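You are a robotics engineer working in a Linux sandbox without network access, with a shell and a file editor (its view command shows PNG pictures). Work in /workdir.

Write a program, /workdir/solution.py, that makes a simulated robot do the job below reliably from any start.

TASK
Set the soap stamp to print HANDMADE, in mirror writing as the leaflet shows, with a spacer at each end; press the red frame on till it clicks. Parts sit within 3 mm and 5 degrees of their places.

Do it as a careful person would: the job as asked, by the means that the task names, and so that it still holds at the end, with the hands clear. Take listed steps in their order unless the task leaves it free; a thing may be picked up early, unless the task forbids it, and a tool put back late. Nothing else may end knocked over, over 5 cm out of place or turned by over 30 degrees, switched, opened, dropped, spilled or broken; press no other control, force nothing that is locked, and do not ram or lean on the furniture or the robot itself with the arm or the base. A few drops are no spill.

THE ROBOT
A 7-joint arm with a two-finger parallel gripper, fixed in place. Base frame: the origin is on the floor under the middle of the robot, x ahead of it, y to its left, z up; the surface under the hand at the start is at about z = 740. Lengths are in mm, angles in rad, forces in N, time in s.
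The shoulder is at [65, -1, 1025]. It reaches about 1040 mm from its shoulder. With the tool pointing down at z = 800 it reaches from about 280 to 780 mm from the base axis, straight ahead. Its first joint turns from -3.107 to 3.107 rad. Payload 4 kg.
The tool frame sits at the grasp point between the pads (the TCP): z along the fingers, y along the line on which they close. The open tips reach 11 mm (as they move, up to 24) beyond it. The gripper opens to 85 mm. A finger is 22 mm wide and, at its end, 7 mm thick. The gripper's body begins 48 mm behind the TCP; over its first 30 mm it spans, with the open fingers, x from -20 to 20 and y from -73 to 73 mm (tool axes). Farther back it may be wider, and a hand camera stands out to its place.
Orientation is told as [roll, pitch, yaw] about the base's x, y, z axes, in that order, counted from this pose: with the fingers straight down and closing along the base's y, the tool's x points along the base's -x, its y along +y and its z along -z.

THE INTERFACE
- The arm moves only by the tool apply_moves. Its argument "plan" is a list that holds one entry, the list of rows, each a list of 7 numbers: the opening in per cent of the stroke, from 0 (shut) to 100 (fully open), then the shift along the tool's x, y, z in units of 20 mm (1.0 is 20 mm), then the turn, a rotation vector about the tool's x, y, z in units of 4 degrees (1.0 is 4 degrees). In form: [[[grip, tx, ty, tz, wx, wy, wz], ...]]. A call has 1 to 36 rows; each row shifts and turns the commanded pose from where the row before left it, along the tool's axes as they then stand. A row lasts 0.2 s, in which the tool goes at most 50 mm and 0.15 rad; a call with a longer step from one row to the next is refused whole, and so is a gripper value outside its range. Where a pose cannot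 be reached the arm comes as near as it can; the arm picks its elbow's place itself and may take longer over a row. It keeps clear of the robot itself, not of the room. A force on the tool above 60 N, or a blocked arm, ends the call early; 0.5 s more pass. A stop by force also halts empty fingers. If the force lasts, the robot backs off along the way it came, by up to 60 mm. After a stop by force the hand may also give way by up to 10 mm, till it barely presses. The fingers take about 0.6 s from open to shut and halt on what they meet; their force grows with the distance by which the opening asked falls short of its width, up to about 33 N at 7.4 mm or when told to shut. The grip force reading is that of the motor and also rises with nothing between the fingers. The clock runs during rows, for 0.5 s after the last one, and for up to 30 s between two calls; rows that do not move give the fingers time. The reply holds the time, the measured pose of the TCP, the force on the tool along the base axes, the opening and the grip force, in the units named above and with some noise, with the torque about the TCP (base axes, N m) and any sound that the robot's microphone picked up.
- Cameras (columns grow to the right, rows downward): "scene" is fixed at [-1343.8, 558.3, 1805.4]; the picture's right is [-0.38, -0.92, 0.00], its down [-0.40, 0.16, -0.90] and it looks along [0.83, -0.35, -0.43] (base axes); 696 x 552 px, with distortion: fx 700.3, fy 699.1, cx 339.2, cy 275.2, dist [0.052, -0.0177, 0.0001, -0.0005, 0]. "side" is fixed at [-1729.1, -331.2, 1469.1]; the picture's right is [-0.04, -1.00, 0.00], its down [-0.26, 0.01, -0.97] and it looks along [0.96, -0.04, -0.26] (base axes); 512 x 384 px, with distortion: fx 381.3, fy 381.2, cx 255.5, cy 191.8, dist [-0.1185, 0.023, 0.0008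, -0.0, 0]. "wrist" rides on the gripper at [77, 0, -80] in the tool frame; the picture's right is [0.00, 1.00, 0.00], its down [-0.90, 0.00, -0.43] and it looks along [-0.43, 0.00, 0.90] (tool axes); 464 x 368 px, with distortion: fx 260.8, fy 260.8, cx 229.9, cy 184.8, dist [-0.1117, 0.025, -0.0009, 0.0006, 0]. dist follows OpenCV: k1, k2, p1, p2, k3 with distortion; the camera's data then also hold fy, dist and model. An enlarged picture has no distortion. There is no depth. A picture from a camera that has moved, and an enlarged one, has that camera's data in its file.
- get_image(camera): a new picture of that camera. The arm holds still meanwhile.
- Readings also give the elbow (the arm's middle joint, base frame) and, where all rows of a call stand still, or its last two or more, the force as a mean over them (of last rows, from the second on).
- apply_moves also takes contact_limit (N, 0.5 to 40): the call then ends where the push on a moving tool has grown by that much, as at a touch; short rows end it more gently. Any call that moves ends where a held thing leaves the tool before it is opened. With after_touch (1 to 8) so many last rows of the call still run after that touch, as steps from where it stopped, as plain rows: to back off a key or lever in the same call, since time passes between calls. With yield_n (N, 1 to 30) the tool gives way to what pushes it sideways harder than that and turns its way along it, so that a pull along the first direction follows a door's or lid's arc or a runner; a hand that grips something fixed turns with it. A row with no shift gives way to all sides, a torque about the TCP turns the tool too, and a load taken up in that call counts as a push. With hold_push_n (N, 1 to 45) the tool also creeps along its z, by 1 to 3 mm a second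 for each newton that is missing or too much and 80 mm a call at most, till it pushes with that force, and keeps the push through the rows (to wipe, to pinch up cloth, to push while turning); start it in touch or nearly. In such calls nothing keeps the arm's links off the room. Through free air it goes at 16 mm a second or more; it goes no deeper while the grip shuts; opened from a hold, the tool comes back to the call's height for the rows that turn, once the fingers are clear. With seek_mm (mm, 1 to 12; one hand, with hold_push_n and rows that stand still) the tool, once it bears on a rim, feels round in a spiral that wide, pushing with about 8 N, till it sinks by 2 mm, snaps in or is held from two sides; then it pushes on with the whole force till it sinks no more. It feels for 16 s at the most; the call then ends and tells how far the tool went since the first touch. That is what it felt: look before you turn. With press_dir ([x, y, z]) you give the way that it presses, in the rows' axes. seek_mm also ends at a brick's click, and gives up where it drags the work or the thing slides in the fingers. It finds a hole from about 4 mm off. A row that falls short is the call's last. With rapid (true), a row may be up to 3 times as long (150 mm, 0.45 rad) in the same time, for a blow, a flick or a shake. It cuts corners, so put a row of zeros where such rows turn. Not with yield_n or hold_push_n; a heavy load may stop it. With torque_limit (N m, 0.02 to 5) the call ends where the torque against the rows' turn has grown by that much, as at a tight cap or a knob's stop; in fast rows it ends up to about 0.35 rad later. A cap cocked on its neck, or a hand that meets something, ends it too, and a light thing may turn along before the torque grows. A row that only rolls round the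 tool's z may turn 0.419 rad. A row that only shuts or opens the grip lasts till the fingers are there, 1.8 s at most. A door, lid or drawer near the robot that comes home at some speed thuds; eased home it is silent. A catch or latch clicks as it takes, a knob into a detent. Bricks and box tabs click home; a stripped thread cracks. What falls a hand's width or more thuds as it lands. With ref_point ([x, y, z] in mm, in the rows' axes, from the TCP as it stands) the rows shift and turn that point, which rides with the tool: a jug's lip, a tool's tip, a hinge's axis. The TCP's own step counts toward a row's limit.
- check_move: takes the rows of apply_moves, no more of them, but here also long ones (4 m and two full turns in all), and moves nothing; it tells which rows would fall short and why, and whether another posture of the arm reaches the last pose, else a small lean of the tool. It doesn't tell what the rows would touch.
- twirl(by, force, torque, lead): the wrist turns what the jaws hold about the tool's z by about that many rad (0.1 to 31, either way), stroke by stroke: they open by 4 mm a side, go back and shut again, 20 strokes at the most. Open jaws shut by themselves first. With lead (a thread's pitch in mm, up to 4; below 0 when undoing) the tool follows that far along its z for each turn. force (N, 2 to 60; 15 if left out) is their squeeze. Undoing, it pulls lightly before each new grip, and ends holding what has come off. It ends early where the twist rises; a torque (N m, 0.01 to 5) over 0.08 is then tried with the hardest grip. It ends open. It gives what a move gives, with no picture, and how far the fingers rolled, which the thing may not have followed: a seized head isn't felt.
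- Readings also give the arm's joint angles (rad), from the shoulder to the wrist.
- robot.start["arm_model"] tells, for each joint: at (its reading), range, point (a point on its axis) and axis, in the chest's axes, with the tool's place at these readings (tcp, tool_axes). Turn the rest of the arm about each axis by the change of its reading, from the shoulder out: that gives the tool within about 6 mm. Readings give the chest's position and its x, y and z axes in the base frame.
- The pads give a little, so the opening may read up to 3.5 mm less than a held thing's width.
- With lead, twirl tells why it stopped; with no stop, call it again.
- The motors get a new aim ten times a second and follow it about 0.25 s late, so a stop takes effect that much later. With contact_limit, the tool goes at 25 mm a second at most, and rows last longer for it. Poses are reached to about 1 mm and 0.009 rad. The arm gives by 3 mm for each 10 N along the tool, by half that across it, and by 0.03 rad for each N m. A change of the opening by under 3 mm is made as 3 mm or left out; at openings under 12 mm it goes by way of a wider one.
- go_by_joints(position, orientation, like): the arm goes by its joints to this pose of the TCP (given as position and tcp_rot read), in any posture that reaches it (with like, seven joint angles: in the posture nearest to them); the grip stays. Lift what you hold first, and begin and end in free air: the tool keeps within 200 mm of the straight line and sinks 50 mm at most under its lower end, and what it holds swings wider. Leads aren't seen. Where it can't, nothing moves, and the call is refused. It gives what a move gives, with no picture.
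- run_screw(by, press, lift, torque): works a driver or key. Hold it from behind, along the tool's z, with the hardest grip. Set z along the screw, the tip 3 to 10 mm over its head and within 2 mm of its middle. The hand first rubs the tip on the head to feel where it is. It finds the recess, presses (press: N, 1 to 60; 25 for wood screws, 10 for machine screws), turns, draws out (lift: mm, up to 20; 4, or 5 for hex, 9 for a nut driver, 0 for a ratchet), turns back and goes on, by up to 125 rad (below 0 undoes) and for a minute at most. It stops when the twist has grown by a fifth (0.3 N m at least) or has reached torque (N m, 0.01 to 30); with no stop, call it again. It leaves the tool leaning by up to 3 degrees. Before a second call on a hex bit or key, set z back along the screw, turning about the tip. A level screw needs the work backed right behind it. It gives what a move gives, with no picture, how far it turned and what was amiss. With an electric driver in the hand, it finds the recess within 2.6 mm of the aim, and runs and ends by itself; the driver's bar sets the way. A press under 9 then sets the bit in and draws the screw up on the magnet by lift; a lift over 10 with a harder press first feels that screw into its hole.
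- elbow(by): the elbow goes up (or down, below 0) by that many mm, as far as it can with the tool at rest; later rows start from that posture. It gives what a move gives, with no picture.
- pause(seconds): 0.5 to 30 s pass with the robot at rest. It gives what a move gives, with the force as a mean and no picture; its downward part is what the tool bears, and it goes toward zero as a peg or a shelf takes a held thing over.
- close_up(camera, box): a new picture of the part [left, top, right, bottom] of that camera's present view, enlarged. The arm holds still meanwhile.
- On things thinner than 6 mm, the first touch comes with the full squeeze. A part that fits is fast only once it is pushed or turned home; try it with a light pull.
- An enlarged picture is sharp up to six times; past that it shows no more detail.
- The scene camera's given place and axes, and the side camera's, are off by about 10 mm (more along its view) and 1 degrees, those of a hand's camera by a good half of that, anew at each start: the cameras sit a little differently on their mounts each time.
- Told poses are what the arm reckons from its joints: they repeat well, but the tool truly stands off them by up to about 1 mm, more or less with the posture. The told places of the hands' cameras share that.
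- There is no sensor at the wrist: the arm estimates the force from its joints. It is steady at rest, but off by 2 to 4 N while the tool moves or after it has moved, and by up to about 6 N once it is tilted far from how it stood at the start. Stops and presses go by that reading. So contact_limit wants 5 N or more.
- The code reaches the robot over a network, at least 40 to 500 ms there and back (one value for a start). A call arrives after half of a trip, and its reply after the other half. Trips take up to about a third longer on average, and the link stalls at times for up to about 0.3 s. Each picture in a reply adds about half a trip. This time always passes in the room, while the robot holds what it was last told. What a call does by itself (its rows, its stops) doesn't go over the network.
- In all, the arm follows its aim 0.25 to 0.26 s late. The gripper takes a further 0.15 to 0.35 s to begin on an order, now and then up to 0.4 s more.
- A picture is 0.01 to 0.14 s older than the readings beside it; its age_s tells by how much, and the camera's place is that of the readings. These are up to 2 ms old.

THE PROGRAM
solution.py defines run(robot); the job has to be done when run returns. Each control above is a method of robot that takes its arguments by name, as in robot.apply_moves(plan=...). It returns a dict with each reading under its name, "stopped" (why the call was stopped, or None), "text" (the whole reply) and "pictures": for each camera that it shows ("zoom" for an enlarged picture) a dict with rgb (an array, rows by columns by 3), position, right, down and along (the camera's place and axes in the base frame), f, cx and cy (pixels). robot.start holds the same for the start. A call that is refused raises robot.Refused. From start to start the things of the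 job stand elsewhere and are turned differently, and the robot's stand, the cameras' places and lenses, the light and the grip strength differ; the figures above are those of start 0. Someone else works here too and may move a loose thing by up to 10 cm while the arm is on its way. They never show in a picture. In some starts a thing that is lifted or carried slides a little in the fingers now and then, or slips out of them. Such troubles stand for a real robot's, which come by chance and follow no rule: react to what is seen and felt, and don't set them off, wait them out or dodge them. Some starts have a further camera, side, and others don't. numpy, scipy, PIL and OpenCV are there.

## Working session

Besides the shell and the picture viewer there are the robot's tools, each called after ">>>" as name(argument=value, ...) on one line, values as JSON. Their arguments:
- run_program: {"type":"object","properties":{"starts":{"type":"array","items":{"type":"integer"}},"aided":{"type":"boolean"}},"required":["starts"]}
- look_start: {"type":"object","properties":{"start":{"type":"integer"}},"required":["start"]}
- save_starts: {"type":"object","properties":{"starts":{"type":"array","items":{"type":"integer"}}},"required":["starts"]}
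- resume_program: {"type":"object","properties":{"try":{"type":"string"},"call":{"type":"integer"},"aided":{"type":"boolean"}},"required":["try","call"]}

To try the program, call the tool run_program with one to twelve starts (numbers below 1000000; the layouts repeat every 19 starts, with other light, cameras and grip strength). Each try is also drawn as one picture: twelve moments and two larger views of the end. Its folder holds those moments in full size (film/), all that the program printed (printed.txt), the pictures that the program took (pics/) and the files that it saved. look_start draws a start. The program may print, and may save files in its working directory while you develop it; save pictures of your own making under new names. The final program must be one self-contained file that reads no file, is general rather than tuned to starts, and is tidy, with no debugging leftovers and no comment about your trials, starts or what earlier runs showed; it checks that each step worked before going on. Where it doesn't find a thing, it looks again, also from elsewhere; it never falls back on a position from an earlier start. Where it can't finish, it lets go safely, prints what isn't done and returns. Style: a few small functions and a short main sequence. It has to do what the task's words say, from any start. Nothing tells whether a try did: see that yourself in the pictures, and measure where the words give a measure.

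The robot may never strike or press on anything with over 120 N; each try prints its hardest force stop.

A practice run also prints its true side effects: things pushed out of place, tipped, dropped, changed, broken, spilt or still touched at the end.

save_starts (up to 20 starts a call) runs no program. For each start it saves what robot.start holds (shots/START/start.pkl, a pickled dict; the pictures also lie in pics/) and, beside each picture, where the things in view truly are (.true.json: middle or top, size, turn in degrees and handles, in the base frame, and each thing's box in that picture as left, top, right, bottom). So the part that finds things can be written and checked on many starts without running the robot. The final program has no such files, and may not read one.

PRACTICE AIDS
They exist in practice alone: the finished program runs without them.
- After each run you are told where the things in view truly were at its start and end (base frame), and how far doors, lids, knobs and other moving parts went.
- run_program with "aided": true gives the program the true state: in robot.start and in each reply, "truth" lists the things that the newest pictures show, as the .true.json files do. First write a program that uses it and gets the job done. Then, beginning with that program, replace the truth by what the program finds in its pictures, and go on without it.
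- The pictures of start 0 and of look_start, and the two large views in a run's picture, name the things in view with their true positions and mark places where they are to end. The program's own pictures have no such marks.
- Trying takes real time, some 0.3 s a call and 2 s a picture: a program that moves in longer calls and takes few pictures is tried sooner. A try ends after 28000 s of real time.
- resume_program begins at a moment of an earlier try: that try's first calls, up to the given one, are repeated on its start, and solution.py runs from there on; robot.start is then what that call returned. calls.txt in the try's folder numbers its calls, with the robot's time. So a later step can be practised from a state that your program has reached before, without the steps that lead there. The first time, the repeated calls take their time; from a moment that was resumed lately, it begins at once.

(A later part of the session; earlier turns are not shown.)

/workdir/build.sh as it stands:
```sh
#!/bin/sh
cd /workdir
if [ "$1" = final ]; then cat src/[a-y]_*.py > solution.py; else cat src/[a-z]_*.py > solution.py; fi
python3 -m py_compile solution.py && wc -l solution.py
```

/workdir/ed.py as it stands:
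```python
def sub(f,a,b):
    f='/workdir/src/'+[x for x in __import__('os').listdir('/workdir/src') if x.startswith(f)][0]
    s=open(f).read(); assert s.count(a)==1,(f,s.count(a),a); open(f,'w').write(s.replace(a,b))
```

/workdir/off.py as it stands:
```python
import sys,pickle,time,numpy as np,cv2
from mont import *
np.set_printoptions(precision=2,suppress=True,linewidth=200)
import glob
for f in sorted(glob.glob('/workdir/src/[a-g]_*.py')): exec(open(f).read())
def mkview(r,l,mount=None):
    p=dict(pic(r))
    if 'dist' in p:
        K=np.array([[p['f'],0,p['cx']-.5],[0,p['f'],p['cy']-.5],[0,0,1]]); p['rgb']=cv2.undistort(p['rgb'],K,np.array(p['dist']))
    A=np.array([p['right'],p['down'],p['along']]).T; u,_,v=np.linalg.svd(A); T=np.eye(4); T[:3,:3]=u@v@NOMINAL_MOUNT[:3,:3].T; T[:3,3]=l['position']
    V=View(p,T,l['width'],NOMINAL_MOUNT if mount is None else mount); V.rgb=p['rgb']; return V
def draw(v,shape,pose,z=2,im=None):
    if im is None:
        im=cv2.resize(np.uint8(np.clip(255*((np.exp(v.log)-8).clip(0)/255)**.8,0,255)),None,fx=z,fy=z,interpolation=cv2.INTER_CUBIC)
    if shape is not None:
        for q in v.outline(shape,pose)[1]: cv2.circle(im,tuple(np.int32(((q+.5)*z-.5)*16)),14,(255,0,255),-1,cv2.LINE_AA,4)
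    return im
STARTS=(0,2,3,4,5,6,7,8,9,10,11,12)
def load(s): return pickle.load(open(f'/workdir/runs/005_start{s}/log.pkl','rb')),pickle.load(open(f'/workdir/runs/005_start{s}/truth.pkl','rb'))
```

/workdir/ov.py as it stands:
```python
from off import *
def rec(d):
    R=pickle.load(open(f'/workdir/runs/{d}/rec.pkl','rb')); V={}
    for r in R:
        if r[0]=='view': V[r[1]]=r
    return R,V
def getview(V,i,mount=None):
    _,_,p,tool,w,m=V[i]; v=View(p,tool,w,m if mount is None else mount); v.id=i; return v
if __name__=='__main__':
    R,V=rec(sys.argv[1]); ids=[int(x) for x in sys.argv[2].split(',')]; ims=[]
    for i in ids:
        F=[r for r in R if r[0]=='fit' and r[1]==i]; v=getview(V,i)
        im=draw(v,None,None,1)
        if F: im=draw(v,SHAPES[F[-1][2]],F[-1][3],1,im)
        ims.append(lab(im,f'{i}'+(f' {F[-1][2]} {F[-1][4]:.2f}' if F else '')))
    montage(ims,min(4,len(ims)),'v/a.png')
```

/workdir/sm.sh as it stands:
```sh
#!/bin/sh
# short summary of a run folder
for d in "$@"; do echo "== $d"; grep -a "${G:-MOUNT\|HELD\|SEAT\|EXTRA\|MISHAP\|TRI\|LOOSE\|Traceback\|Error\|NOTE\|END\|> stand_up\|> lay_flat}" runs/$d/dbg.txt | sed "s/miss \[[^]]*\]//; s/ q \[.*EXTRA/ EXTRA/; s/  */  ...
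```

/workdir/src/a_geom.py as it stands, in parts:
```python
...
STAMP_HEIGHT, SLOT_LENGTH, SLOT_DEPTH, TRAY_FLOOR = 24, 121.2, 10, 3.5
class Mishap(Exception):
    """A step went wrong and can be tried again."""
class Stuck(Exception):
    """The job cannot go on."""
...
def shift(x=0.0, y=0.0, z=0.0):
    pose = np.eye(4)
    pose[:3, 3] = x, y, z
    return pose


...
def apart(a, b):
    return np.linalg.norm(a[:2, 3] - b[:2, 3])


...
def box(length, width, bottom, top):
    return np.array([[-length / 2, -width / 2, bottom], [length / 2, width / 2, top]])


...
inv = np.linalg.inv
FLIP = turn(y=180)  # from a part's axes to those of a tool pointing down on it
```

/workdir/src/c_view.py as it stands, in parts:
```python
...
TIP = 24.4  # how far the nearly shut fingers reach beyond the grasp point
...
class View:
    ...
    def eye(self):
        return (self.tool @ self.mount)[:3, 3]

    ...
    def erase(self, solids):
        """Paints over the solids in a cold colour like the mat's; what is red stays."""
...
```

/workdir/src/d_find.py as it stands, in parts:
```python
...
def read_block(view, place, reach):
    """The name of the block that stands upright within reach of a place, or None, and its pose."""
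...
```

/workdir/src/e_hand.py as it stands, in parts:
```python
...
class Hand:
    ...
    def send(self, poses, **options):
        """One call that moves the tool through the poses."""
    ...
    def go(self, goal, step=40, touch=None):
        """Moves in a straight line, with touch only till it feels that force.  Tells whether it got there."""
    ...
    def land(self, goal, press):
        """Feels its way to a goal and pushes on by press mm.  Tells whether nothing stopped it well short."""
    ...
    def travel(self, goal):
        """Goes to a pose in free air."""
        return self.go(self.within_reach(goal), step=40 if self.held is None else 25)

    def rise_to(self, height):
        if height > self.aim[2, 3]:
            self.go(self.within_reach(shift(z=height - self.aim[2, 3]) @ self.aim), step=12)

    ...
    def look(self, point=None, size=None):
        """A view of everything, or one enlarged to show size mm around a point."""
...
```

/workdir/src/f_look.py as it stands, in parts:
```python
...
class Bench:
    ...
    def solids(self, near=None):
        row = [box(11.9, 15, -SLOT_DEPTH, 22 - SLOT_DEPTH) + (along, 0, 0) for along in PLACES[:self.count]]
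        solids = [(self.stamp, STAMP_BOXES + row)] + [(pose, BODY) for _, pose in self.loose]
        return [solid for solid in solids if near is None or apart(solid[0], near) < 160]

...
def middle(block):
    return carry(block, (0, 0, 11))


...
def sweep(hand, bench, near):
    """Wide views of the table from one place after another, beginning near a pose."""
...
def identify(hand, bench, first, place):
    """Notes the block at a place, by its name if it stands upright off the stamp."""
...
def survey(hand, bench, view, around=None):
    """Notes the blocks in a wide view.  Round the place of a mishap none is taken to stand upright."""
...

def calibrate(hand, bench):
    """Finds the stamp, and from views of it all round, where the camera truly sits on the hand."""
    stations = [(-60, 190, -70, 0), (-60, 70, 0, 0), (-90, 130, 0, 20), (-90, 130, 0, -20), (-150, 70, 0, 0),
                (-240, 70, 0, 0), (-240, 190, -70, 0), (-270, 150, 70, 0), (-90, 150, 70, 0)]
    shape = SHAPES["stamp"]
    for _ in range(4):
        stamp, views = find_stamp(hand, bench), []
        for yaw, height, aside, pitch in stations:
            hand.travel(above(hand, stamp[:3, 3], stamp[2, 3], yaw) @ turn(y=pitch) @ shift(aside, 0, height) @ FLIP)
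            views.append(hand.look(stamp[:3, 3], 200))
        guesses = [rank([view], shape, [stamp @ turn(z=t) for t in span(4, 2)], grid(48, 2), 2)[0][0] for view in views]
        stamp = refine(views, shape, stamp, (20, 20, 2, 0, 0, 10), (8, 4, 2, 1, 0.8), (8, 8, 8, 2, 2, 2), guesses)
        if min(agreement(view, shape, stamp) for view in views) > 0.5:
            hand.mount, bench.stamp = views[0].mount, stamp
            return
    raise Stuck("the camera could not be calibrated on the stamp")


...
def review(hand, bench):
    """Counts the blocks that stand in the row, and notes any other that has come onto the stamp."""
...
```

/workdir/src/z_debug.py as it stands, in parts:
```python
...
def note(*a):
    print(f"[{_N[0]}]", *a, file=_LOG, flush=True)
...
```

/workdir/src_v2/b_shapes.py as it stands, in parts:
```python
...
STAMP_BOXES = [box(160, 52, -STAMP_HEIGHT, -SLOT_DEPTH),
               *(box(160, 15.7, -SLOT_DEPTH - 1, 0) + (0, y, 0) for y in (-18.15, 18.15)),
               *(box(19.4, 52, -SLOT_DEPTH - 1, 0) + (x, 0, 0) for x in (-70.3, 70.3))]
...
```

View /workdir/runs/011_start10/film.png

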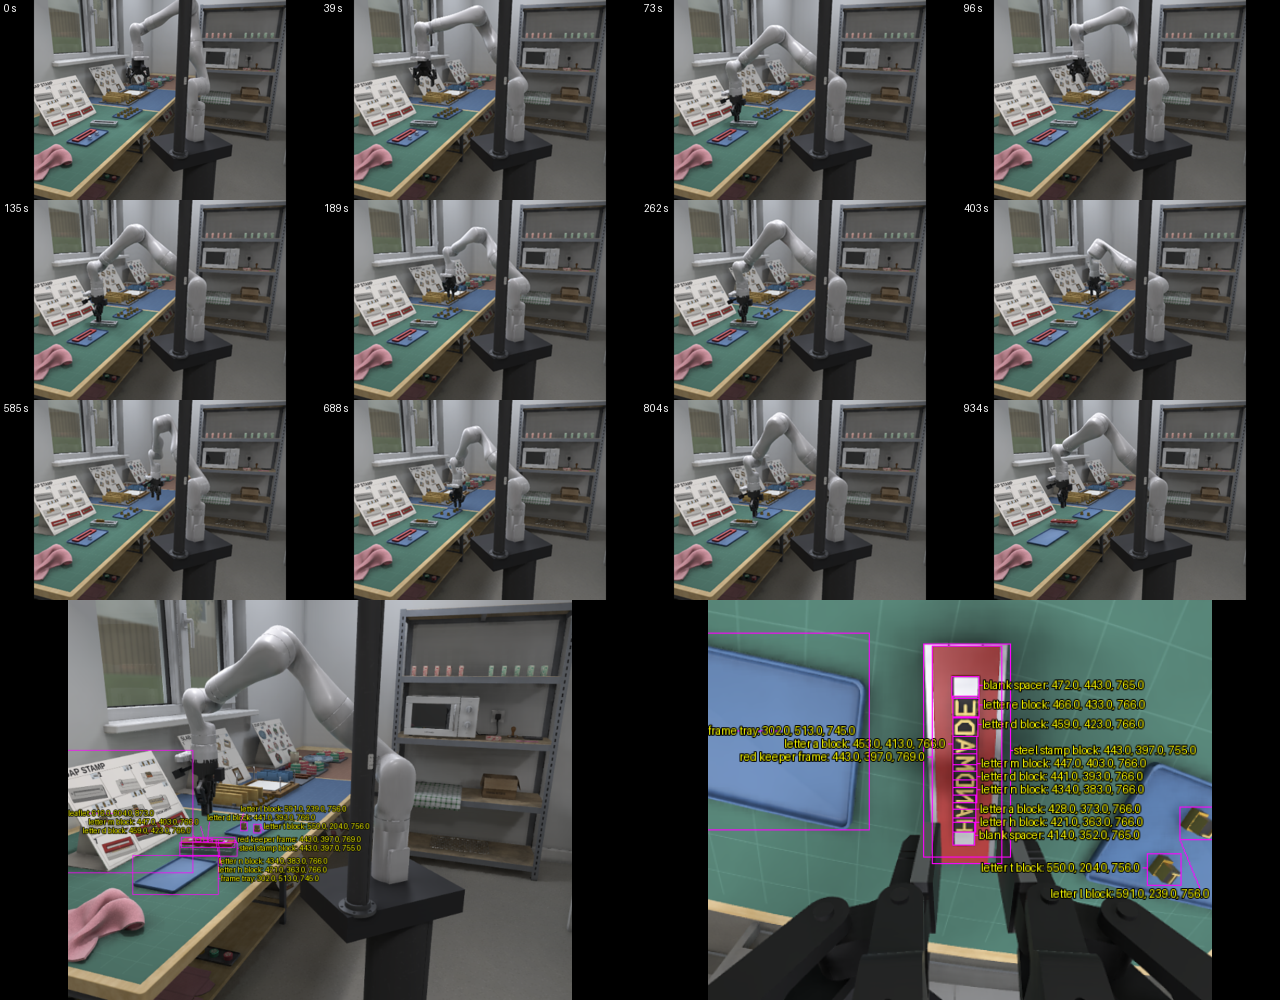

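```bash
cd /workdir; awk '/^\[33[0-9]\]|^\[3[4-9][0-9]\]|^\[4[01][0-9]\]/' runs/011_start10/dbg.txt | grep -v best_spot | sed 's/  */ /g' | cut -c1-170 | sed -n '20,75p'; python3 ov.py 011_start10 351,358,176,177,178,182,380,415
```

```text
[343] move 14 [442. 396. 820.1] miss [ 0.19 -0.17 0.5 -0.11 0. -0.02] F [1.0, 0.1, 0.1] w 14.7 t 742.5 q [ 40 83 -35 59 37]
[344] < settle (v344) stamp [ 442.58 396.59 762.1 -0. -0. -122.63] = ([ 442.09 397.04 762.1 -0. -0. -122.64] 0.91)
[345] move 3 [414.9 354.8 819.3] miss [-0.04 -0.12 0.3 -0.11 0. -0.14] F [-0.7, 1.9, -0.9] w 14.7 t 744.3 q [ 41 94 -35 54 42]
[346] HELD H [ 0.63 -0.2 -0.7 -0. 0.16 0. ] 0.84 at [44.9 -0.26 20. ]
[347] move 2 [415.6 355.6 817. ] miss [ 0.28 -0.16 0.31 -0.11 0.16 -0.02] F [-1.4, 1.6, 0.8] w 14.7 t 745.9 q [ 41 94 -35 54 42]
[348] move 5 7 [415.6 355.3 802.4] miss [-0.01 0.03 0.91 -0.11 0.16 -0.02] F [-1.3, 0.7, 0.8] w 14.7 t 747.6 q [ 40 94 -36 52 43]
[349] move 13 7 [415.9 355.3 788. ] miss [ 0.19 0.26 1.31 -0.11 0.16 -0.02] F [-1.5, 0.7, -0.4] w 14.7 t 751.0 q [ 39 95 -37 50 43]
[350] move 4 [416. 355.6 787.5] miss [ 0.5 0.17 -2.19 -0. 0.16 -0.14] F [-2.9, -0.6, 5.8] w 14.7 t 752.6 q [ 38 95 -37 50 43]
[350] < lower_onto H = True
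[351] HELD H level [-0.61 -0.32 1.1 -0.03 0.18 0.02] 0.69 at [ 42.38 0.06 -10. ]
[352] move 2 [415.3 354.3 788.1] miss [ 0.25 0.19 -0.28 -0.09 0.3 -0.05] F [-0.4, 2.4, 2.3] w 14.7 t 754.2 q [ 38 95 -37 50 43]
[353] move 6 10 [416.2 355.3 787.9] miss [-3.42 0.41 -0.07 0.03 -0.33 0.13] F [-3.5, -2.9, 4.8] w 14.7 t 756.1 q [ 39 94 -37 51 43]
[354] move 3 [416.2 355.2 787.9] miss [-3.5 0.46 -0.07 0.03 -0.33 0.13] F [-1.2, 1.2, -0.5] w 22.1 t 758.3 q [ 39 94 -37 51 43]
[355] move 6 [417.3 359.1 819.1] miss [ 0.27 -0.7 0.72 0.03 -0.1 0.07] F [-1.1, 1.2, -0.2] w 22.1 t 760.2 q [ 40 92 -34 55 40]
[355] > review real 990
[356] move 4 [425.1 370. 922.3] miss [ 0.06 0.27 -0.2 -0.11 -0.11 0.15] F [-1.1, 0.5, -0.3] w 85.1 t 761.8 q [ 44 83 -28 69 34]
[357] < settle (v357) stamp [ 442.09 397.04 762.1 -0. -0. -122.64] = ([ 442.55 396.78 762.1 -0. -0. -122.66] 0.89)
[358] < seated 8 = True
[358] SEAT H [ 2.1 -0. -2. ] 0.59 True
[358] > set_block real 993
[358] < find_block spacer = (spacer [259.31 515.42 741.6 0. 0. -47.06])
[358] > pick spacer [259.31 515.42 741.6 0. 0. -47.06] real 994
[359] move 11 [287.3 485.4 863. ] miss [-0.05 0.04 0.1 -0.23 -0. 0.15] F [0.0, 0.5, 1.0] w 26.2 t 765.5 q [ 23 84 -18 58 82]
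[360] < settle (v360) spacer [259.31 515.42 741.6 0. 0. -47.06] = ([260.29 514.36 741.6 0. 0. -46.73] 0.67)
[361] move 3 [264.8 509.7 815.5] miss [-0.48 0.09 0.6 0.11 0. 0.08] F [-0.6, 0.9, 1.1] w 26.2 t 767.4 q [ 22 83 -20 54 80]
[362] < settle (v360 v362) spacer [260.29 514.36 741.6 0. 0. -46.73] = ([260.36 514.39 741.42 0. 0. -46.81] 0.84)
[362] > take [264.47 510.01 777.92 71.5 165.19 -0. ] [ 6. 0. 36.5 -0. -180. -0. ] 12.50 real 1001
[363] move 8 7 [264.8 510.3 792.3] miss [ 0.03 0.45 -0.38 0.11 0.11 -0. ] F [-1.1, 1.1, 1.0] w 26.2 t 770.2 q [ 21 83 -21 52 81]
[364] move 13 7 [264.3 510. 778. ] miss [ 0.11 -0.13 -0.08 0.11 0.11 -0. ] F [-1.2, -0.3, 0.6] w 26.2 t 773.5 q [ 21 84 -21 50 81]
[365] move 4 [264.3 509.9 778. ] miss [ 0.03 -0.2 -0.08 0.11 0.11 -0. ] F [-1.8, -0.3, 1.2] w 26.2 t 775.1 q [ 21 84 -21 50 81]
[366] move 3 [264.3 509.9 778. ] miss [ 0.03 -0.2 -0.08 0.11 0.11 -0. ] F [-1.8, -0.1, 1.1] w 14.7 t 776.8 q [ 21 84 -21 50 81]
[367] move 3 12 [264.6 510.3 785.9] miss [ 0.12 0.29 0.02 0. 0.11 -0. ] F [-1.6, 1.2, -0.2] w 14.7 t 778.2 q [ 21 84 -20 50 81]
[368] move 4 [264.4 509.8 820.6] miss [-0.11 -0.2 -0. 0.11 0.11 -0. ] F [-0.2, 0.9, -2.1] w 14.7 t 779.7 q [ 22 83 -20 55 80]
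[368] > insert spacer real 1013
[369] move 11 [442.5 395.3 820.1] miss [-0.27 0.76 0.5 0.17 0.11 -0.16] F [-1.6, 0.4, 0.1] w 14.7 t 782.7 q [ 40 83 -35 60 38]
[370] < settle (v370) stamp [ 442.55 396.78 762.1 -0. -0. -122.66] = ([ 442.31 396.8 762.1 -0. -0. -122.7 ] 0.91)
[371] move 4 [423.9 333.3 819.9] miss [ 0.22 -0.18 -0.3 0.17 0.11 -0.32] F [-0.1, 2.3, 0.2] w 14.7 t 784.7 q [ 41 96 -35 53 45]
[372] HELD spacer [ 0.59 -0.27 0.09 0. -0.96 -0. ] 0.77 at [57.96 18.36 21.4 ]
[373] move 2 [424.1 333.1 816.6] miss [ 0.18 -0.18 -0.19 0.11 -0.04 0.08] F [0.1, 1.5, 0.3] w 14.7 t 786.3 q [ 41 97 -36 52 45]
[374] move 3 7 [423.7 333.2 812.2] miss [ 0. -0.53 0.21 -0. -0.16 0.08] F [-1.6, 0.6, 0.5] w 14.7 t 787.7 q [ 40 97 -36 51 46]
[375] move 13 7 [424.5 333.4 798. ] miss [ 0.64 -0.01 0.42 -0. -0.16 0.08] F [-1.3, 0.5, 1.6] w 14.7 t 791.0 q [ 39 97 -37 49 46]
[376] move 4 [424.7 333.5 797.9] miss [ 0.91 0.1 -3.48 0.11 -0.04 0.08] F [-3.0, -1.1, 9.2] w 14.7 t 792.6 q [ 39 97 -37 49 47]
[376] < lower_onto spacer = True
[377] HELD spacer level [ 0.49 -0.27 0.62 0.04 -0.87 -0.01] 0.69 at [56.75 19.02 0.01]
[378] move 4 [424.4 333. 818.6] miss [ 0.26 0.11 0.29 -0. -0.04 0.08] F [-1.4, 2.6, -0.1] w 14.7 t 794.6 q [ 40 97 -35 52 45]
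[379] move 2 [410.3 346.7 818.1] miss [-0.11 -0.17 0.79 -0.04 -0.07 0.09] F [-0.7, 0.8, 0.3] w 14.7 t 795.8 q [ 40 97 -35 51 43]
[380] HELD spacer [ 0.49 -0.21 -0.04 0.04 0.92 -0.01] 0.68 at [53.45 -0.1 19.55]
[381] move 2 [411.9 347.9 816.9] miss [ 0.63 0.59 -0.2 -0.16 -0.16 0.09] F [-1.2, 0.6, 1.0] w 14.7 t 797.5 q [ 40 94 -34 54 41]
[382] move 5 7 [411.8 348.1 812.4] miss [ 0.5 0.3 -9.69 -0.16 -0.05 0.09] F [-1.6, 0.8, 0.2] w 14.7 t 799.0 q [ 40 95 -34 54 41] EXTRA ['stopped in row 4: the force on th
[382] < lower_onto spacer = False
[383] move 2 [411.7 347.7 820.5] miss [-0.39 0.13 0.14 -0.14 -0.15 0.08] F [-1.0, -0.2, -1.8] w 14.7 t 800.1 q [ 40 94 -34 54 41]
[384] move 4 [441.5 396.4 821.1] miss [ 0.22 -0.46 -0.5 -0. 0.11 0.08] F [-0.5, 0.0, -0.6] w 14.7 t 801.7 q [ 39 83 -34 59 36]
[385] < settle (v385) stamp [ 442.31 396.8 762.1 -0. -0. -122.7 ] = ([ 442.46 397.11 762.1 -0. -0. -122.65] 0.91)
[386] move 4 [424.8 334. 819.2] miss [-0.14 -0.06 0.52 -0.04 0.12 0.15] F [-0.7, -0.6, 0.0] w 14.7 t 803.7 q [ 39 95 -33 54 43]
[387] HELD spacer [ 1.08 -0.06 -1.13 0.04 0.89 -0.01] 0.76 at [58.32 19.15 19.4 ]
[388] move 2 [425. 333.9 817. ] miss [-0.7 0.31 0.81 -0.04 0.09 0.15] F [0.0, -1.4, 0.3] w 14.7 t 805.4 q [ 39 95 -34 53 43]
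```

View /workdir/v/a.png

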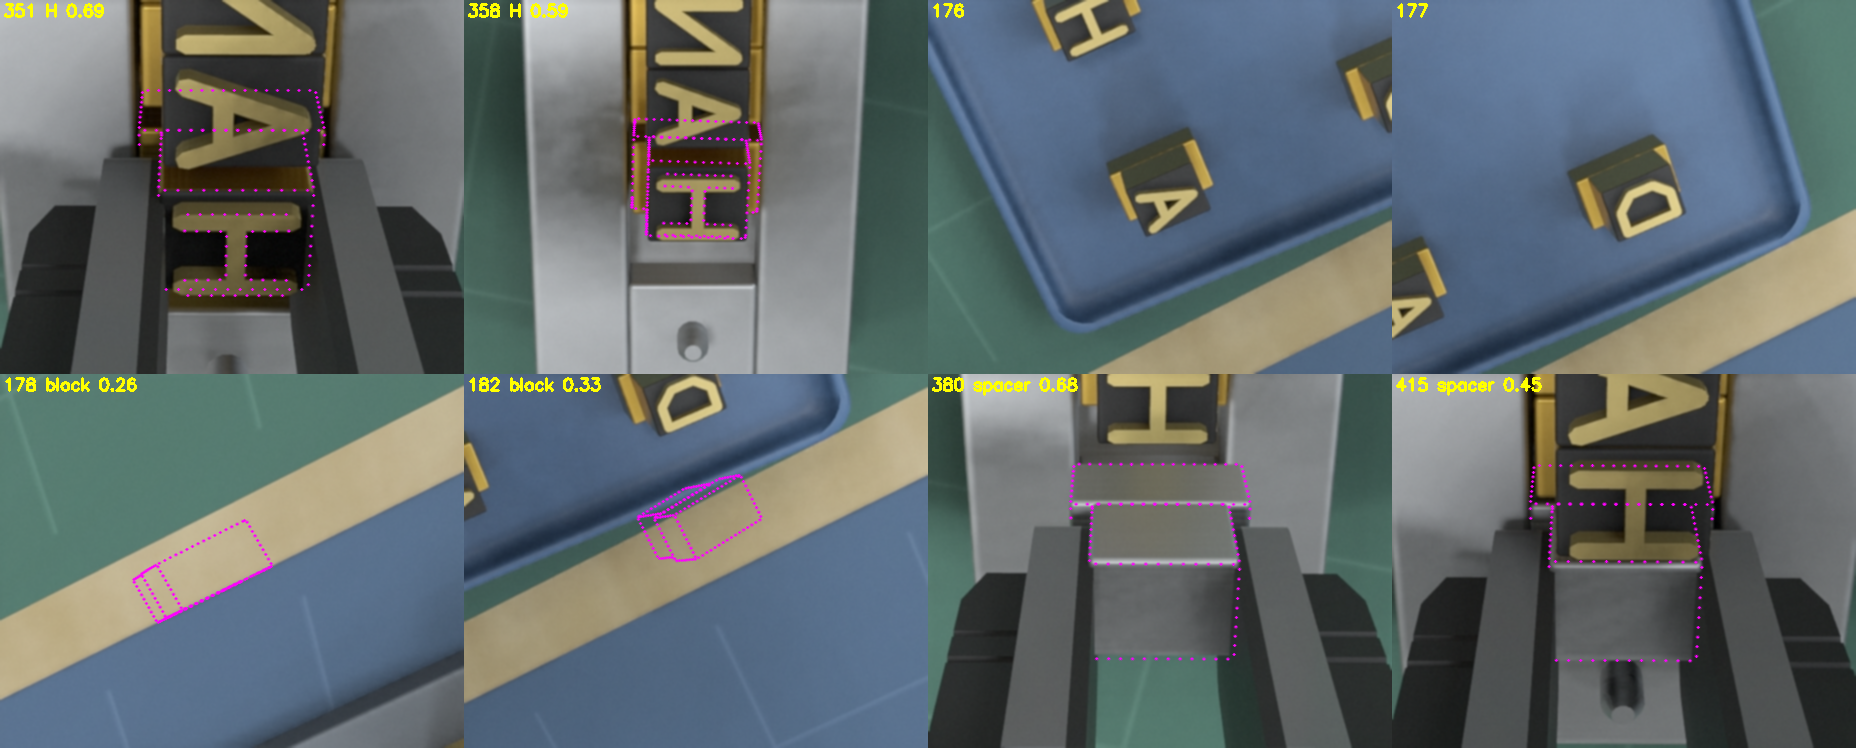

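```bash
cd /workdir; grep -B1 -A6 "HELD . level\|HELD spacer level" runs/011_start10/dbg.txt | grep "move\|HELD" | sed 's/  */ /g; s/ t [0-9].*//' | cut -c1-130 | head -70
```

```text
[48] HELD spacer level [ 0.24 -0.28 0.31 0.07 -0.76 -0.05] 0.55 at [-52.28 0.31 -10. ]
[49] move 2 [467.1 434.6 788.5] miss [ 0.58 0.23 0.02 0.16 -0.07 0.07] F [-0.9, 1.3, 1.0] w 15.4
[50] move 6 10 [468.6 437.3 788.6] miss [-1.34 0.03 -0.11 0.16 -0.36 0.07] F [-3.4, -3.2, 1.0] w 15.4
[51] move 3 [468.5 437.2 788.6] miss [-1.48 -0. -0.11 0.16 -0.47 0.01] F [-1.0, 0.2, -0.5] w 22.7
[52] move 5 [469.4 438.8 820.3] miss [ 0.78 -0.15 0.22 0.16 0.04 0.07] F [-1.4, -0.6, -1.3] w 22.7
[53] move 5 [424.8 370.1 922.1] miss [-0.19 -0.19 -0. 0. -0. 0.02] F [0.6, -0.2, -0.7] w 84.8
[88] HELD E level [-0.44 -0.3 1.01 -0. 0.21 -0.01] 0.74 at [-39.42 0.02 -10. ]
[89] move 2 [459.8 424. 787.9] miss [-0.22 0.04 0.01 0.12 0.1 0.08] F [-0.1, 0.8, 1.0] w 14.7
[90] move 7 10 [461.9 427.5 787.9] miss [-1.14 -0.08 0.01 0.12 -0.02 0.08] F [-1.8, -1.2, 0.3] w 14.7
[91] move 3 [462.2 428.4 787.9] miss [-0.22 -0.31 0.01 -0.4 0.09 0.14] F [-0.6, 0.5, -0.3] w 22.1
[92] move 6 [462.1 428.8 820.1] miss [-0.05 -0.6 -0.19 -0.4 0.09 0.14] F [-0.8, 0.8, -0.6] w 22.1
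[93] move 5 [424.7 369.2 921.7] miss [-0.86 0.29 0.4 -0. 0.06 0.02] F [-0.1, 1.0, 0.3] w 84.8
[114] HELD D level [ 0.11 -0.29 0.8 0.01 0.05 -0.01] 0.74 at [-27.39 0.24 -10. ]
[115] move 2 [454. 415. 787.9] miss [ 0.48 0.22 0.2 -0.01 0.16 0.2 ] F [-0.6, 1.4, 1.0] w 14.7
[116] move 6 10 [455.6 418.2 787.9] miss [-0.96 -0.16 0.2 -0.01 0.05 0.2 ] F [-1.5, -1.3, 0.0] w 14.7
[117] move 3 [456.1 419. 787.8] miss [-0.02 -0.17 0.3 -0.01 0.05 0.2 ] F [-1.2, 0.6, -0.9] w 22.1
[118] move 5 [456.6 418.8 819.3] miss [ 0.06 0.35 0.8 -0.01 0.05 0.09] F [-1.9, 0.5, -2.1] w 22.1
[119] move 4 [424. 370.1 921.9] miss [-0.48 -0.47 0.2 -0.11 -0.11 0.2 ] F [-0.1, 0.4, 0.8] w 85.1
[140] HELD A level [ 0.3 -0.46 0.87 0.02 -0.39 0.02] 0.83 at [-15.68 -0.73 -10. ]
[141] move 2 [447.2 405.4 787.8] miss [ 0.71 -0.69 0.19 0.03 -0.1 0.02] F [-0.7, 1.3, 5.3] w 14.7
[142] move 7 10 [449.5 407.4 787.8] miss [-1.37 0.17 0.17 0.03 -0.22 0.02] F [-1.9, -0.8, 5.8] w 14.7
[143] move 3 [449.4 407.4 787.7] miss [-1.42 0.09 0.27 -0.08 -0.27 -0.1 ] F [-0.1, 1.1, 2.2] w 22.1
[144] move 6 [449.9 408.7 819.1] miss [ 0.16 -0.2 0.88 -0.08 -0.16 -0.1 ] F [-0.9, 0.8, -1.6] w 22.1
[145] move 4 [424.6 369.2 921.6] miss [-0.85 0.23 0.5 -0.06 0.23 0.03] F [-0.9, 0.3, -0.8] w 85.1
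[166] HELD M level [-0.45 -0.3 1.11 0. 0.2 0.01] 0.75 at [ -3.63 0.44 -10. ]
[167] move 2 [441.1 394.2 787.6] miss [ 0.43 0.49 0.21 -0.06 0.08 -0. ] F [0.7, 0.4, 3.3] w 14.7
[168] move 6 10 [443.1 397.5 787.9] miss [-0.71 0.39 -0.09 -0.06 0.08 -0. ] F [-0.6, -0.8, 2.4] w 14.7
[169] move 3 [443.9 398.3 787.7] miss [ 0.39 0.63 0.11 -0. 0.08 -0. ] F [0.7, 0.5, 2.6] w 22.1
[170] move 5 [443.5 398.6 819.1] miss [ 0.32 0.13 0.71 -0.06 0.08 -0. ] F [-0.1, -0.6, -0.7] w 22.1
[171] move 4 [424.7 369.5 921.6] miss [-0.35 0.31 0.5 -0. 0.29 0.06] F [0.3, 0.2, -0.7] w 84.8
[273] HELD D level [ 0.11 -0.29 0.9 -0.02 0.01 -0.03] 0.75 at [ 8.57 -0.21 -10. ]
[274] move 2 [434.4 384.7 787.8] miss [ 0.12 -0.22 0.19 -0.1 0.01 0.14] F [0.0, 0.7, 0.8] w 14.7
[275] move 7 10 [436.8 387.8 787.9] miss [-0.98 0.13 0.09 -0.1 -0.11 0.14] F [-2.2, -1.3, 0.9] w 14.7
[276] move 3 [437. 388.7 787.7] miss [-0.11 -0.19 0.29 -0.1 -0.11 0.14] F [-0.3, 1.1, 1.6] w 22.1
[277] move 5 [437. 388.5 819.3] miss [-0.28 -0.07 0.69 -0.1 -0.11 0.14] F [-1.9, 0.4, -1.1] w 22.1
[278] move 4 [424.6 369.8 921.6] miss [-0.26 -0.16 0.5 -0.11 -0.17 0.06] F [-0.6, 0.8, -0.8] w 84.8
[299] HELD N level [ 0.03 -0.33 0.8 0.01 0.28 -0.04] 0.72 at [ 19.57 -0.84 -10. ]
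[300] move 2 [428.3 374.3 787.9] miss [-0.21 0.25 0.22 0.17 0.28 0.3 ] F [-1.3, 0.2, 1.3] w 14.7
[301] move 6 10 [430.7 377.9 787.9] miss [-0.88 0.33 0.23 0.17 0.11 0.3 ] F [-2.0, -1.8, 0.7] w 14.7
[302] move 3 [431. 378.7 787.8] miss [-0.05 0.15 0.32 0.17 0.11 0.3 ] F [-0.4, 0.2, -0.2] w 22.1
[303] move 6 [431.4 378.3 819.4] miss [-0.32 0.7 0.72 0.17 0.16 0.3 ] F [-0.8, 0.9, -2.0] w 22.1
[304] move 4 [424.6 370.5 922.3] miss [ 0.3 -0.48 -0.2 -0.23 0.11 0.15] F [0.2, 1.1, 0.1] w 84.8
[325] HELD A level [ 0.19 -0.33 0.91 0.02 0.01 -0.03] 0.81 at [ 31.98 -0.57 -10. ]
[326] move 2 [421.6 365.1 787.8] miss [ 0.32 -0.61 0.19 -0.02 -0.11 0.22] F [-0.6, 1.0, 1.2] w 14.7
[327] move 7 10 [424.2 368. 787.8] miss [-0.84 0.01 0.19 -0.02 -0.22 0.22] F [-1.4, -1.4, 0.8] w 14.7
[328] move 3 [424.5 368.9 788. ] miss [ 0.08 -0.22 -0.01 -0.02 -0.22 0.22] F [-0.7, 0.2, -0.5] w 22.1
[329] move 6 [424.7 368.9 819.8] miss [ 0.18 -0.06 0.19 -0.02 -0.22 0.22] F [-1.0, 0.9, -1.3] w 22.1
[330] move 4 [424.9 369. 922.2] miss [-0.77 0.41 -0.1 0. 0.29 -0.22] F [-0.4, 1.3, -0.2] w 84.8
[351] HELD H level [-0.61 -0.32 1.1 -0.03 0.18 0.02] 0.69 at [ 42.38 0.06 -10. ]
[352] move 2 [415.3 354.3 788.1] miss [ 0.25 0.19 -0.28 -0.09 0.3 -0.05] F [-0.4, 2.4, 2.3] w 14.7
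[353] move 6 10 [416.2 355.3 787.9] miss [-3.42 0.41 -0.07 0.03 -0.33 0.13] F [-3.5, -2.9, 4.8] w 14.7
[354] move 3 [416.2 355.2 787.9] miss [-3.5 0.46 -0.07 0.03 -0.33 0.13] F [-1.2, 1.2, -0.5] w 22.1
[355] move 6 [417.3 359.1 819.1] miss [ 0.27 -0.7 0.72 0.03 -0.1 0.07] F [-1.1, 1.2, -0.2] w 22.1
[356] move 4 [425.1 370. 922.3] miss [ 0.06 0.27 -0.2 -0.11 -0.11 0.15] F [-1.1, 0.5, -0.3] w 85.1
[377] HELD spacer level [ 0.49 -0.27 0.62 0.04 -0.87 -0.01] 0.69 at [56.75 19.02 0.01]
[378] move 4 [424.4 333. 818.6] miss [ 0.26 0.11 0.29 -0. -0.04 0.08] F [-1.4, 2.6, -0.1] w 14.7
[379] move 2 [410.3 346.7 818.1] miss [-0.11 -0.17 0.79 -0.04 -0.07 0.09] F [-0.7, 0.8, 0.3] w 14.7
[380] HELD spacer [ 0.49 -0.21 -0.04 0.04 0.92 -0.01] 0.68 at [53.45 -0.1 19.55]
[381] move 2 [411.9 347.9 816.9] miss [ 0.63 0.59 -0.2 -0.16 -0.16 0.09] F [-1.2, 0.6, 1.0] w 14.7
[382] move 5 7 [411.8 348.1 812.4] miss [ 0.5 0.3 -9.69 -0.16 -0.05 0.09] F [-1.6, 0.8, 0.2] w 14.7
[392] HELD spacer level [ 0.06 -0.27 0.75 0.08 0.98 -0.02] 0.71 at [56.49 19.05 -0.02]
[393] move 3 [424.8 334.2 818.7] miss [-0.61 0. 0.25 -0.04 0.09 0.15] F [-0.3, 0.5, -1.3] w 14.7
[394] move 2 [411.8 346.9 818.3] miss [-0.18 0.45 0.65 -0.08 0.18 -0.19] F [-0.8, 0.7, 0.2] w 14.7
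[395] HELD spacer [ 0.6 -0.3 -0.06 0.08 -0.77 -0.02] 0.72 at [53.99 0.91 19.56]
[396] move 2 [411.7 346.5 816.6] miss [-0.02 0.55 -0.02 0.15 -0.09 -0.25] F [-0.7, -0.4, -0.1] w 14.7
[397] move 5 7 [411.9 346.5 809.2] miss [ 0.18 0.63 -6.62 0.15 -0.14 -0.25] F [-1.0, -0.3, 1.3] w 14.7
[407] HELD spacer level [ 0.1 -0.26 0.67 0.1 1.02 -0.03] 0.71 at [56.47 18.62 -0.01]
[408] move 4 [425.3 333.9 818.5] miss [ 0.14 0.22 0.52 -0.08 0.06 -0.26] F [-0.7, 0.7, -0.9] w 14.7
[409] move 2 [410.6 348.1 819.1] miss [ 0.34 -0.45 -0.08 0.01 0.1 -0.13] F [-0.6, -0.8, 0.3] w 14.7
[410] HELD spacer [ 0.65 -0.26 -0.14 0.11 -0.76 -0.02] 0.74 at [53.49 -0.96 20.28]
```

```bash
cd /workdir; grep "best_spot\|read_block\|find_block" runs/011_start10/dbg.txt | sed 's/  */ /g; s/(13 13)//; s/ 0\. / /g' | cut -c1-130 | head -90; python3 ov.py 011_start10 25,57,175
```

```text
[2] < best_spot v2 764.00 (160 52) = ([438.28 408.4 764. 0. 56. ] 0.99)
[25] < best_spot v25 758.10  = ([516.49 238.54 758.1 0. ] 0.98)
[25] < best_spot v25 758.10  = ([560.49 274.54 758.1 0. ] 0.97)
[25] < best_spot v25 758.10  = ([544.49 210.54 758.1 0. ] 0.94)
[25] < best_spot v25 758.10  = ([584.49 242.54 758.1 0. ] 0.94)
[25] < best_spot v25 758.10  = ([572.49 174.54 758.1 0. ] 0.86)
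[25] < best_spot v25 758.10  = ([614.49 210.54 758.1 0. ] 0.86)
[25] < best_spot v25 758.10  = ([638.49 182.54 758.1 0. ] 0.86)
[25] < best_spot v25 758.10  = ([598.49 150.54 758.1 0. ] 0.85)
[25] < best_spot v25 758.10  = ([658.49 154.54 758.1 0. ] 0.82)
[25] < best_spot v25 758.10  = ([618.49 122.54 758.1 0. ] 0.80)
[25] < best_spot v25 758.10  = ([714.49 158.54 758.1 0. ] 0.61)
[27] < best_spot v27 758.10  = ([258.66 514.75 758.1 0. ] 0.93)
[28] < read_block v28 [258.66 514.75 741.6 0. ] 9 = (spacer [259.31 515.42 741.6 0. -47.06])
[28] < best_spot v27 758.10  = ([300.66 470.75 758.1 0. ] 0.92)
[29] < read_block v29 [300.66 470.75 741.6 0. ] 9 = (spacer [300.86 471.26 741.6 0. -46.83])
[29] < best_spot v27 758.10  = ([516.66 244.75 758.1 0. ] 0.87)
[29] < best_spot v27 758.10  = ([556.66 276.75 758.1 0. ] 0.86)
[29] < best_spot v27 758.10  = ([536.66 216.75 758.1 0. ] 0.84)
[29] < best_spot v27 758.10  = ([578.66 250.75 758.1 0. ] 0.83)
[29] < best_spot v27 758.10  = ([562.66 186.75 758.1 0. ] 0.81)
[29] < best_spot v27 758.10  = ([602.66 220.75 758.1 0. ] 0.80)
[29] < best_spot v27 758.10  = ([624.66 198.75 758.1 0. ] 0.78)
[29] < best_spot v27 758.10  = ([588.66 156.75 758.1 0. ] 0.78)
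[29] < best_spot v27 758.10  = ([608.66 134.75 758.1 0. ] 0.75)
[29] < best_spot v27 758.10  = ([640.66 174.75 758.1 0. ] 0.74)
[29] < best_spot v27 758.10  = ([656.66 152.75 758.1 0. ] 0.78)
[29] < best_spot v27 758.10  = ([680.66 134.75 758.1 0. ] 0.64)
[29] < find_block spacer = (spacer [300.86 471.26 741.6 0. -46.83])
[57] < best_spot v57 758.10  = ([517.56 239.91 758.1 0. ] 0.98)
[57] < best_spot v57 758.10  = ([561.56 275.91 758.1 0. ] 0.97)
[57] < best_spot v57 758.10  = ([585.56 243.91 758.1 0. ] 0.95)
[57] < best_spot v57 758.10  = ([545.56 207.91 758.1 0. ] 0.93)
[57] < best_spot v57 758.10  = ([571.56 175.91 758.1 0. ] 0.88)
[57] < best_spot v57 758.10  = ([613.56 211.91 758.1 0. ] 0.85)
[57] < best_spot v57 758.10  = ([637.56 183.91 758.1 0. ] 0.86)
[57] < best_spot v57 758.10  = ([595.56 149.91 758.1 0. ] 0.84)
[57] < best_spot v57 758.10  = ([619.56 121.91 758.1 0. ] 0.80)
[57] < best_spot v57 758.10  = ([659.56 153.91 758.1 0. ] 0.80)
[57] < best_spot v57 758.10  = ([679.56 131.91 758.1 0. ] 0.61)
[59] < best_spot v59 758.10  = ([516.93 245.69 758.1 0. ] 0.87)
[59] < best_spot v59 758.10  = ([556.93 277.69 758.1 0. ] 0.86)
[59] < best_spot v59 758.10  = ([536.93 215.69 758.1 0. ] 0.84)
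[59] < best_spot v59 758.10  = ([576.93 251.69 758.1 0. ] 0.84)
[59] < best_spot v59 758.10  = ([562.93 185.69 758.1 0. ] 0.80)
[59] < best_spot v59 758.10  = ([588.93 155.69 758.1 0. ] 0.80)
[59] < best_spot v59 758.10  = ([602.93 221.69 758.1 0. ] 0.79)
[59] < best_spot v59 758.10  = ([624.93 199.69 758.1 0. ] 0.78)
[59] < best_spot v59 758.10  = ([640.93 175.69 758.1 0. ] 0.77)
[59] < best_spot v59 758.10  = ([656.93 153.69 758.1 0. ] 0.78)
[59] < best_spot v59 758.10  = ([610.93 131.69 758.1 0. ] 0.75)
[59] < best_spot v59 758.10  = ([626.93 103.69 758.1 0. ] 0.66)
[61] < best_spot v61 758.10  = ([524.51 237.92 758.1 0. ] 0.97)
[62] < read_block v62 [524.51 237.92 741.6 0. ] 9 = (N [522.26 235.72 741.6 0. 131. ])
[62] < best_spot v61 758.10  = ([550.51 205.92 758.1 0. ] 0.97)
[63] < read_block v63 [550.51 205.92 741.6 0. ] 9 = (T [549.21 203.72 741.6 0. -51. ])
[63] < best_spot v61 758.10  = ([574.51 173.92 758.1 0. ] 0.97)
[64] < read_block v64 [574.51 173.92 741.6 0. ] 9 = (D [576.21 171.72 741.6 0. -51. ])
[64] < best_spot v61 758.10  = ([600.51 143.92 758.1 0. ] 0.97)
[65] < read_block v65 [600.51 143.92 741.6 0. ] 9 = (H [603.51 139.72 741.6 0. -51. ])
[65] < best_spot v61 758.10  = ([588.51 237.92 758.1 0. ] 0.97)
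[66] < read_block v66 [588.51 237.92 741.6 0. ] 9 = (L [590.76 238.17 741.6 0. -51. ])
[66] < best_spot v61 758.10  = ([562.51 267.92 758.1 0. ] 0.98)
[67] < read_block v67 [562.51 267.92 741.6 0. ] 9 = (M [563.46 270.42 741.6 0. -51. ])
[67] < best_spot v61 758.10  = ([616.51 209.92 758.1 0. ] 0.98)
[68] < read_block v68 [616.51 209.92 741.6 0. ] 9 = (E [618.06 206.17 741.6 0. -51. ])
[68] < best_spot v61 758.10  = ([638.51 175.92 758.1 0. ] 0.96)
[69] < read_block v69 [638.51 175.92 741.6 0. ] 9 = (A [644.76 174.17 741.6 0. -51. ])
[69] < best_spot v61 758.10  = ([624.51 111.92 758.1 0. ] 0.90)
[69] < best_spot v61 758.10  = ([666.51 145.92 758.1 0. ] 0.82)
[69] < best_spot v61 758.10  = ([752.51 185.92 758.1 0. ] 0.69)
[69] < best_spot v61 758.10  = ([734.51 165.92 758.1 0. ] 0.79)
[69] < best_spot v61 758.10  = ([714.51 143.92 758.1 0. ] 0.80)
[69] < best_spot v61 758.10  = ([692.51 125.92 758.1 0. ] 0.76)
[69] < best_spot v61 758.10  = ([674.51 103.92 758.1 0. ] 0.78)
[69] < best_spot v61 758.10  = ([654.51 83.92 758.1 0. ] 0.75)
[69] < best_spot v61 758.10  = ([634.51 65.92 758.1 0. ] 0.79)
[69] < best_spot v61 758.10  = ([614.51 47.92 758.1 0. ] 0.79)
[69] < best_spot v61 758.10  = ([598.51 25.92 758.1 0. ] 0.79)
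[69] < best_spot v61 758.10  = ([576.51 9.92 758.1 0. ] 0.79)
[69] < best_spot v61 758.10  = ([814.51 249.92 758.1 0. ] 0.63)
[69] < find_block E = (E [618.06 206.17 741.6 0. -51. ])
[95] < find_block D = (D [576.21 171.72 741.6 0. -51. ])
[121] < find_block A = (A [644.76 174.17 741.6 0. -51. ])
[147] < find_block M = (M [563.46 270.42 741.6 0. -51. ])
[175] < best_spot v175 758.10  = ([629.84 108.29 758.1 0. ] 0.98)
[176] < read_block v176 [629.84 108.29 741.6 0. ] 9 = (A [631.34 107.84 741.6 0. -48. ])
[176] < best_spot v175 758.10  = ([667.84 142.29 758.1 0. ] 0.93)
[177] < read_block v177 [667.84 142.29 741.6 0. ] 9 = (D [672.54 142.84 741.6 0. -48. ])
[177] < best_spot v175 758.10  = ([827.84 248.29 758.1 0. ] 0.72)
```

```bash
cd /workdir; python3 - <<'E'
from ed import sub
sub('d','''    wanted = np.where(shown, redness, 0.4) if red else thing - redness
''','''    wanted = np.where(shown, redness, 0.4) if red else without_large(thing - redness, (max(size) + 60) / 2)
''')
sub('d','''def best_spot(''','''def without_large(image, size):
    """The image without its bright patches that are more than size pixels across."""
    _, labels, stats, _ = cv2.connectedComponentsWithStats(cv2.erode(np.uint8(image > 0.5), None))
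    large = (labels > 0) & (stats[:, 2:4].max(1) > size)[labels]
    return image * (1 - cv2.dilate(np.uint8(large), None, iterations=2))


def best_spot(''')
sub('f','''    """Notes the blocks in a wide view.  Round the place of a mishap none is taken to stand upright."""
    view.erase(bench.solids())
    unread = []
    for _ in range(25):
        place, score = best_spot(view, bench.table + 20, (13, 13), 10)
        if score < (0.68 if around is None else 0.5):
            break
        view.erase([(place, [box(20, 20, -16, 0)])])
        steep = np.linalg.norm(view.eye[:2] - place[:2, 3]) < 0.65 * (view.eye[2] - bench.table)
        if steep if around is None else apart(place, around) < 80:
            close = hand.look(place[:3, 3], 70)
            name, pose = read_block(close, place @ shift(z=TRAY_FLOOR - 20), 9) if around is None else (None, None)
            if name:
                bench.note(name, pose)
            else:
                unread.append((close, shift(*place[:3, 3] + (place[:3, 3] - view.eye) * 7 / (view.eye[2] - place[2, 3]))))
    for close, place in unread:
        identify(hand, bench, close, place)
''','''    """Notes the blocks that stand upright below a wide view, or else all that lie anyhow around a place."""
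    view.erase(bench.solids())
    strays = []
    for _ in range(25):
        place, score = best_spot(view, bench.table + (20 if around is None else 13), (13, 13), 10)
        if score < (0.68 if around is None else 0.5):
            break
        view.erase([(place, [box(20, 20, -12, 4)])])
        if around is None and apart(place, shift(*view.eye)) < 0.65 * (view.eye[2] - bench.table):
            bench.note(*read_block(hand.look(place[:3, 3], 70), place @ shift(z=TRAY_FLOOR - 20), 9))
        elif around is not None and apart(place, around) < 100:
            strays.append((hand.look(place[:3, 3], 70), place))
    for close, place in strays:
        identify(hand, bench, close, place)
''')
sub('f','''    views = sweep(hand, bench, bench.homes.get(name, bench.stamp))
    while not any(known in (name, "block") for known, _ in bench.loose):
        view = next(views, None)
        if view is None:
            raise Stuck(f"no loose {name} was found")
        survey(hand, bench, view)
    choices = [(known != "block", apart(pose, bench.stamp), i) for i, (known, pose) in enumerate(bench.loose)
               if known in (name, "block")]
    known, pose = bench.loose.pop(min(choices)[2])
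''','''    near = bench.homes.get(name, bench.stamp)
    views = ((view, thorough) for thorough in (False, True) for view in sweep(hand, bench, near))
    while not (choices := [(known != "block", apart(pose, bench.stamp), i)
                           for i, (known, pose) in enumerate(bench.loose) if known in (name, "block")]):
        view, thorough = next(views, (None, None))
        if view is None:
            raise Stuck(f"no loose {name} was found")
        survey(hand, bench, view, hand.pose if thorough else None)
    known, pose = bench.loose.pop(min(choices)[2])
''')
sub('f','''        if all(np.linalg.norm(middle(pose)''','''        if name and all(np.linalg.norm(middle(pose)''')
sub('f','''def measure_stamp(''','''def feel_height(hand, bench):
    """Touches the stamp's top, since pictures tell less well how far the fingertips are from it."""
    tool, hand.opening = bench.stamp @ shift(z=TIP) @ FLIP, 26
    hand.travel(shift(z=25) @ tool)
    if not hand.land(tool, 6) or abs(error := hand.pose[2, 3] - tool[2, 3]) > 5:
        raise Mishap("the stamp is not where it was seen")
    bench.stamp, hand.mount = shift(z=error) @ bench.stamp, shift(z=-error) @ hand.mount
    hand.rise_to(tool[2, 3] + 30)


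def measure_stamp(''')
sub('g','''    calibrate(hand, bench)
    review(hand, bench)
''','''    calibrate(hand, bench)
    feel_height(hand, bench)
    review(hand, bench)
''')
sub('g','''if last else (along + 4, along - 1)''','''if last else (along + 4, along - 2.5)''')
sub('g','''            hand.send([bench.stamp @ shift(entry, 0, 0.3 - SLOT_DEPTH) @ inv(hand.held)] * 2)
            hand.go(bench.stamp @ shift(home, 0, 0.3 - SLOT_DEPTH) @ inv(hand.held), step=1, touch=10)
''','''            hand.send([bench.stamp @ shift(entry, 0, 0.6 - SLOT_DEPTH) @ inv(hand.held)] * 2)
            hand.go(bench.stamp @ shift(home, 0, 0.6 - SLOT_DEPTH) @ inv(hand.held), step=1, touch=10)
''')
sub('z','if name == "calibrate": note','if name in ("calibrate", "feel_height"): note')
sub('z','"calibrate find_stamp','"calibrate feel_height find_stamp')
E
cat > p3.py <<'E'
from ov import *
R,V=rec('011_start10')
st=[r for r in R if r[0]=='state'][-1][2]['stamp']
for i in (25,27,61,175):
    v=getview(V,i); v.erase([(st,STAMP_BOXES)]); out=[]
    for _ in range(25):
        p,s=best_spot(v,760,(13,13),10)
        if s<.4: break
        v.erase([(p,[box(20,20,-12,4)])]); out.append('%d,%d:%.2f'%(p[0,3],p[1,3],s))
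    print(i,*out)
E
python3 p3.py
```

```text
25 517,241:0.97 557,275:0.97 543,211:0.97 585,245:0.95
27 299,469:0.92 257,513:0.92
61 524,236:0.97 550,206:0.97 574,174:0.97 600,144:0.97 588,238:0.97 562,268:0.98 616,210:0.98 638,176:0.97 624,112:0.92
175 605,141:0.97 629,109:0.97 521,235:0.96 589,237:0.93 667,141:0.92 551,205:0.90
```

```bash
cd /workdir; python3 - <<'E'
from ed import sub
s=open('src/f_look.py').read()
a=s.index('def feel_height'); b=s.index('def measure_stamp')
s=s[:a]+s[b:]
s=s.replace('def calibrate(','''def feel_height(hand, bench):
    """Touches the stamp's top, whose height pictures tell less well.  Tells whether it was where they showed it."""
    tool, hand.opening = bench.stamp @ shift(z=TIP) @ FLIP, 26
    hand.travel(shift(z=25) @ tool)
    landed = hand.land(tool, 6)
    error = hand.pose[2, 3] - tool[2, 3]
    bench.stamp, hand.mount = shift(z=error) @ bench.stamp, shift(z=-error) @ hand.mount
    hand.rise_to(tool[2, 3] + 100)
    return landed and abs(error) < 5


def calibrate(''')
open('src/f_look.py','w').write(s)
sub('f','''            hand.mount, bench.stamp = views[0].mount, stamp
            return
''','''            hand.mount, bench.stamp = views[0].mount, stamp
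            if feel_height(hand, bench):
                return
''')
sub('g','''    feel_height(hand, bench)
''','')
sub('z','if name in ("calibrate", "feel_height"): note','''if name == "feel_height": note("FELT", [r for r in _REC if r[0] == "move"][-2][5][2, 3] - TIP, "seen", [r for r in _REC if r[0] == "move"][-2][3][-1][2, 3] + 6 - TIP)
        if name == "calibrate": note''')
E
sed -i 's/MOUNT\\|HELD/MOUNT\\|FELT\\|HELD/' sm.sh; ./build.sh
```

```text
1137 solution.py
```

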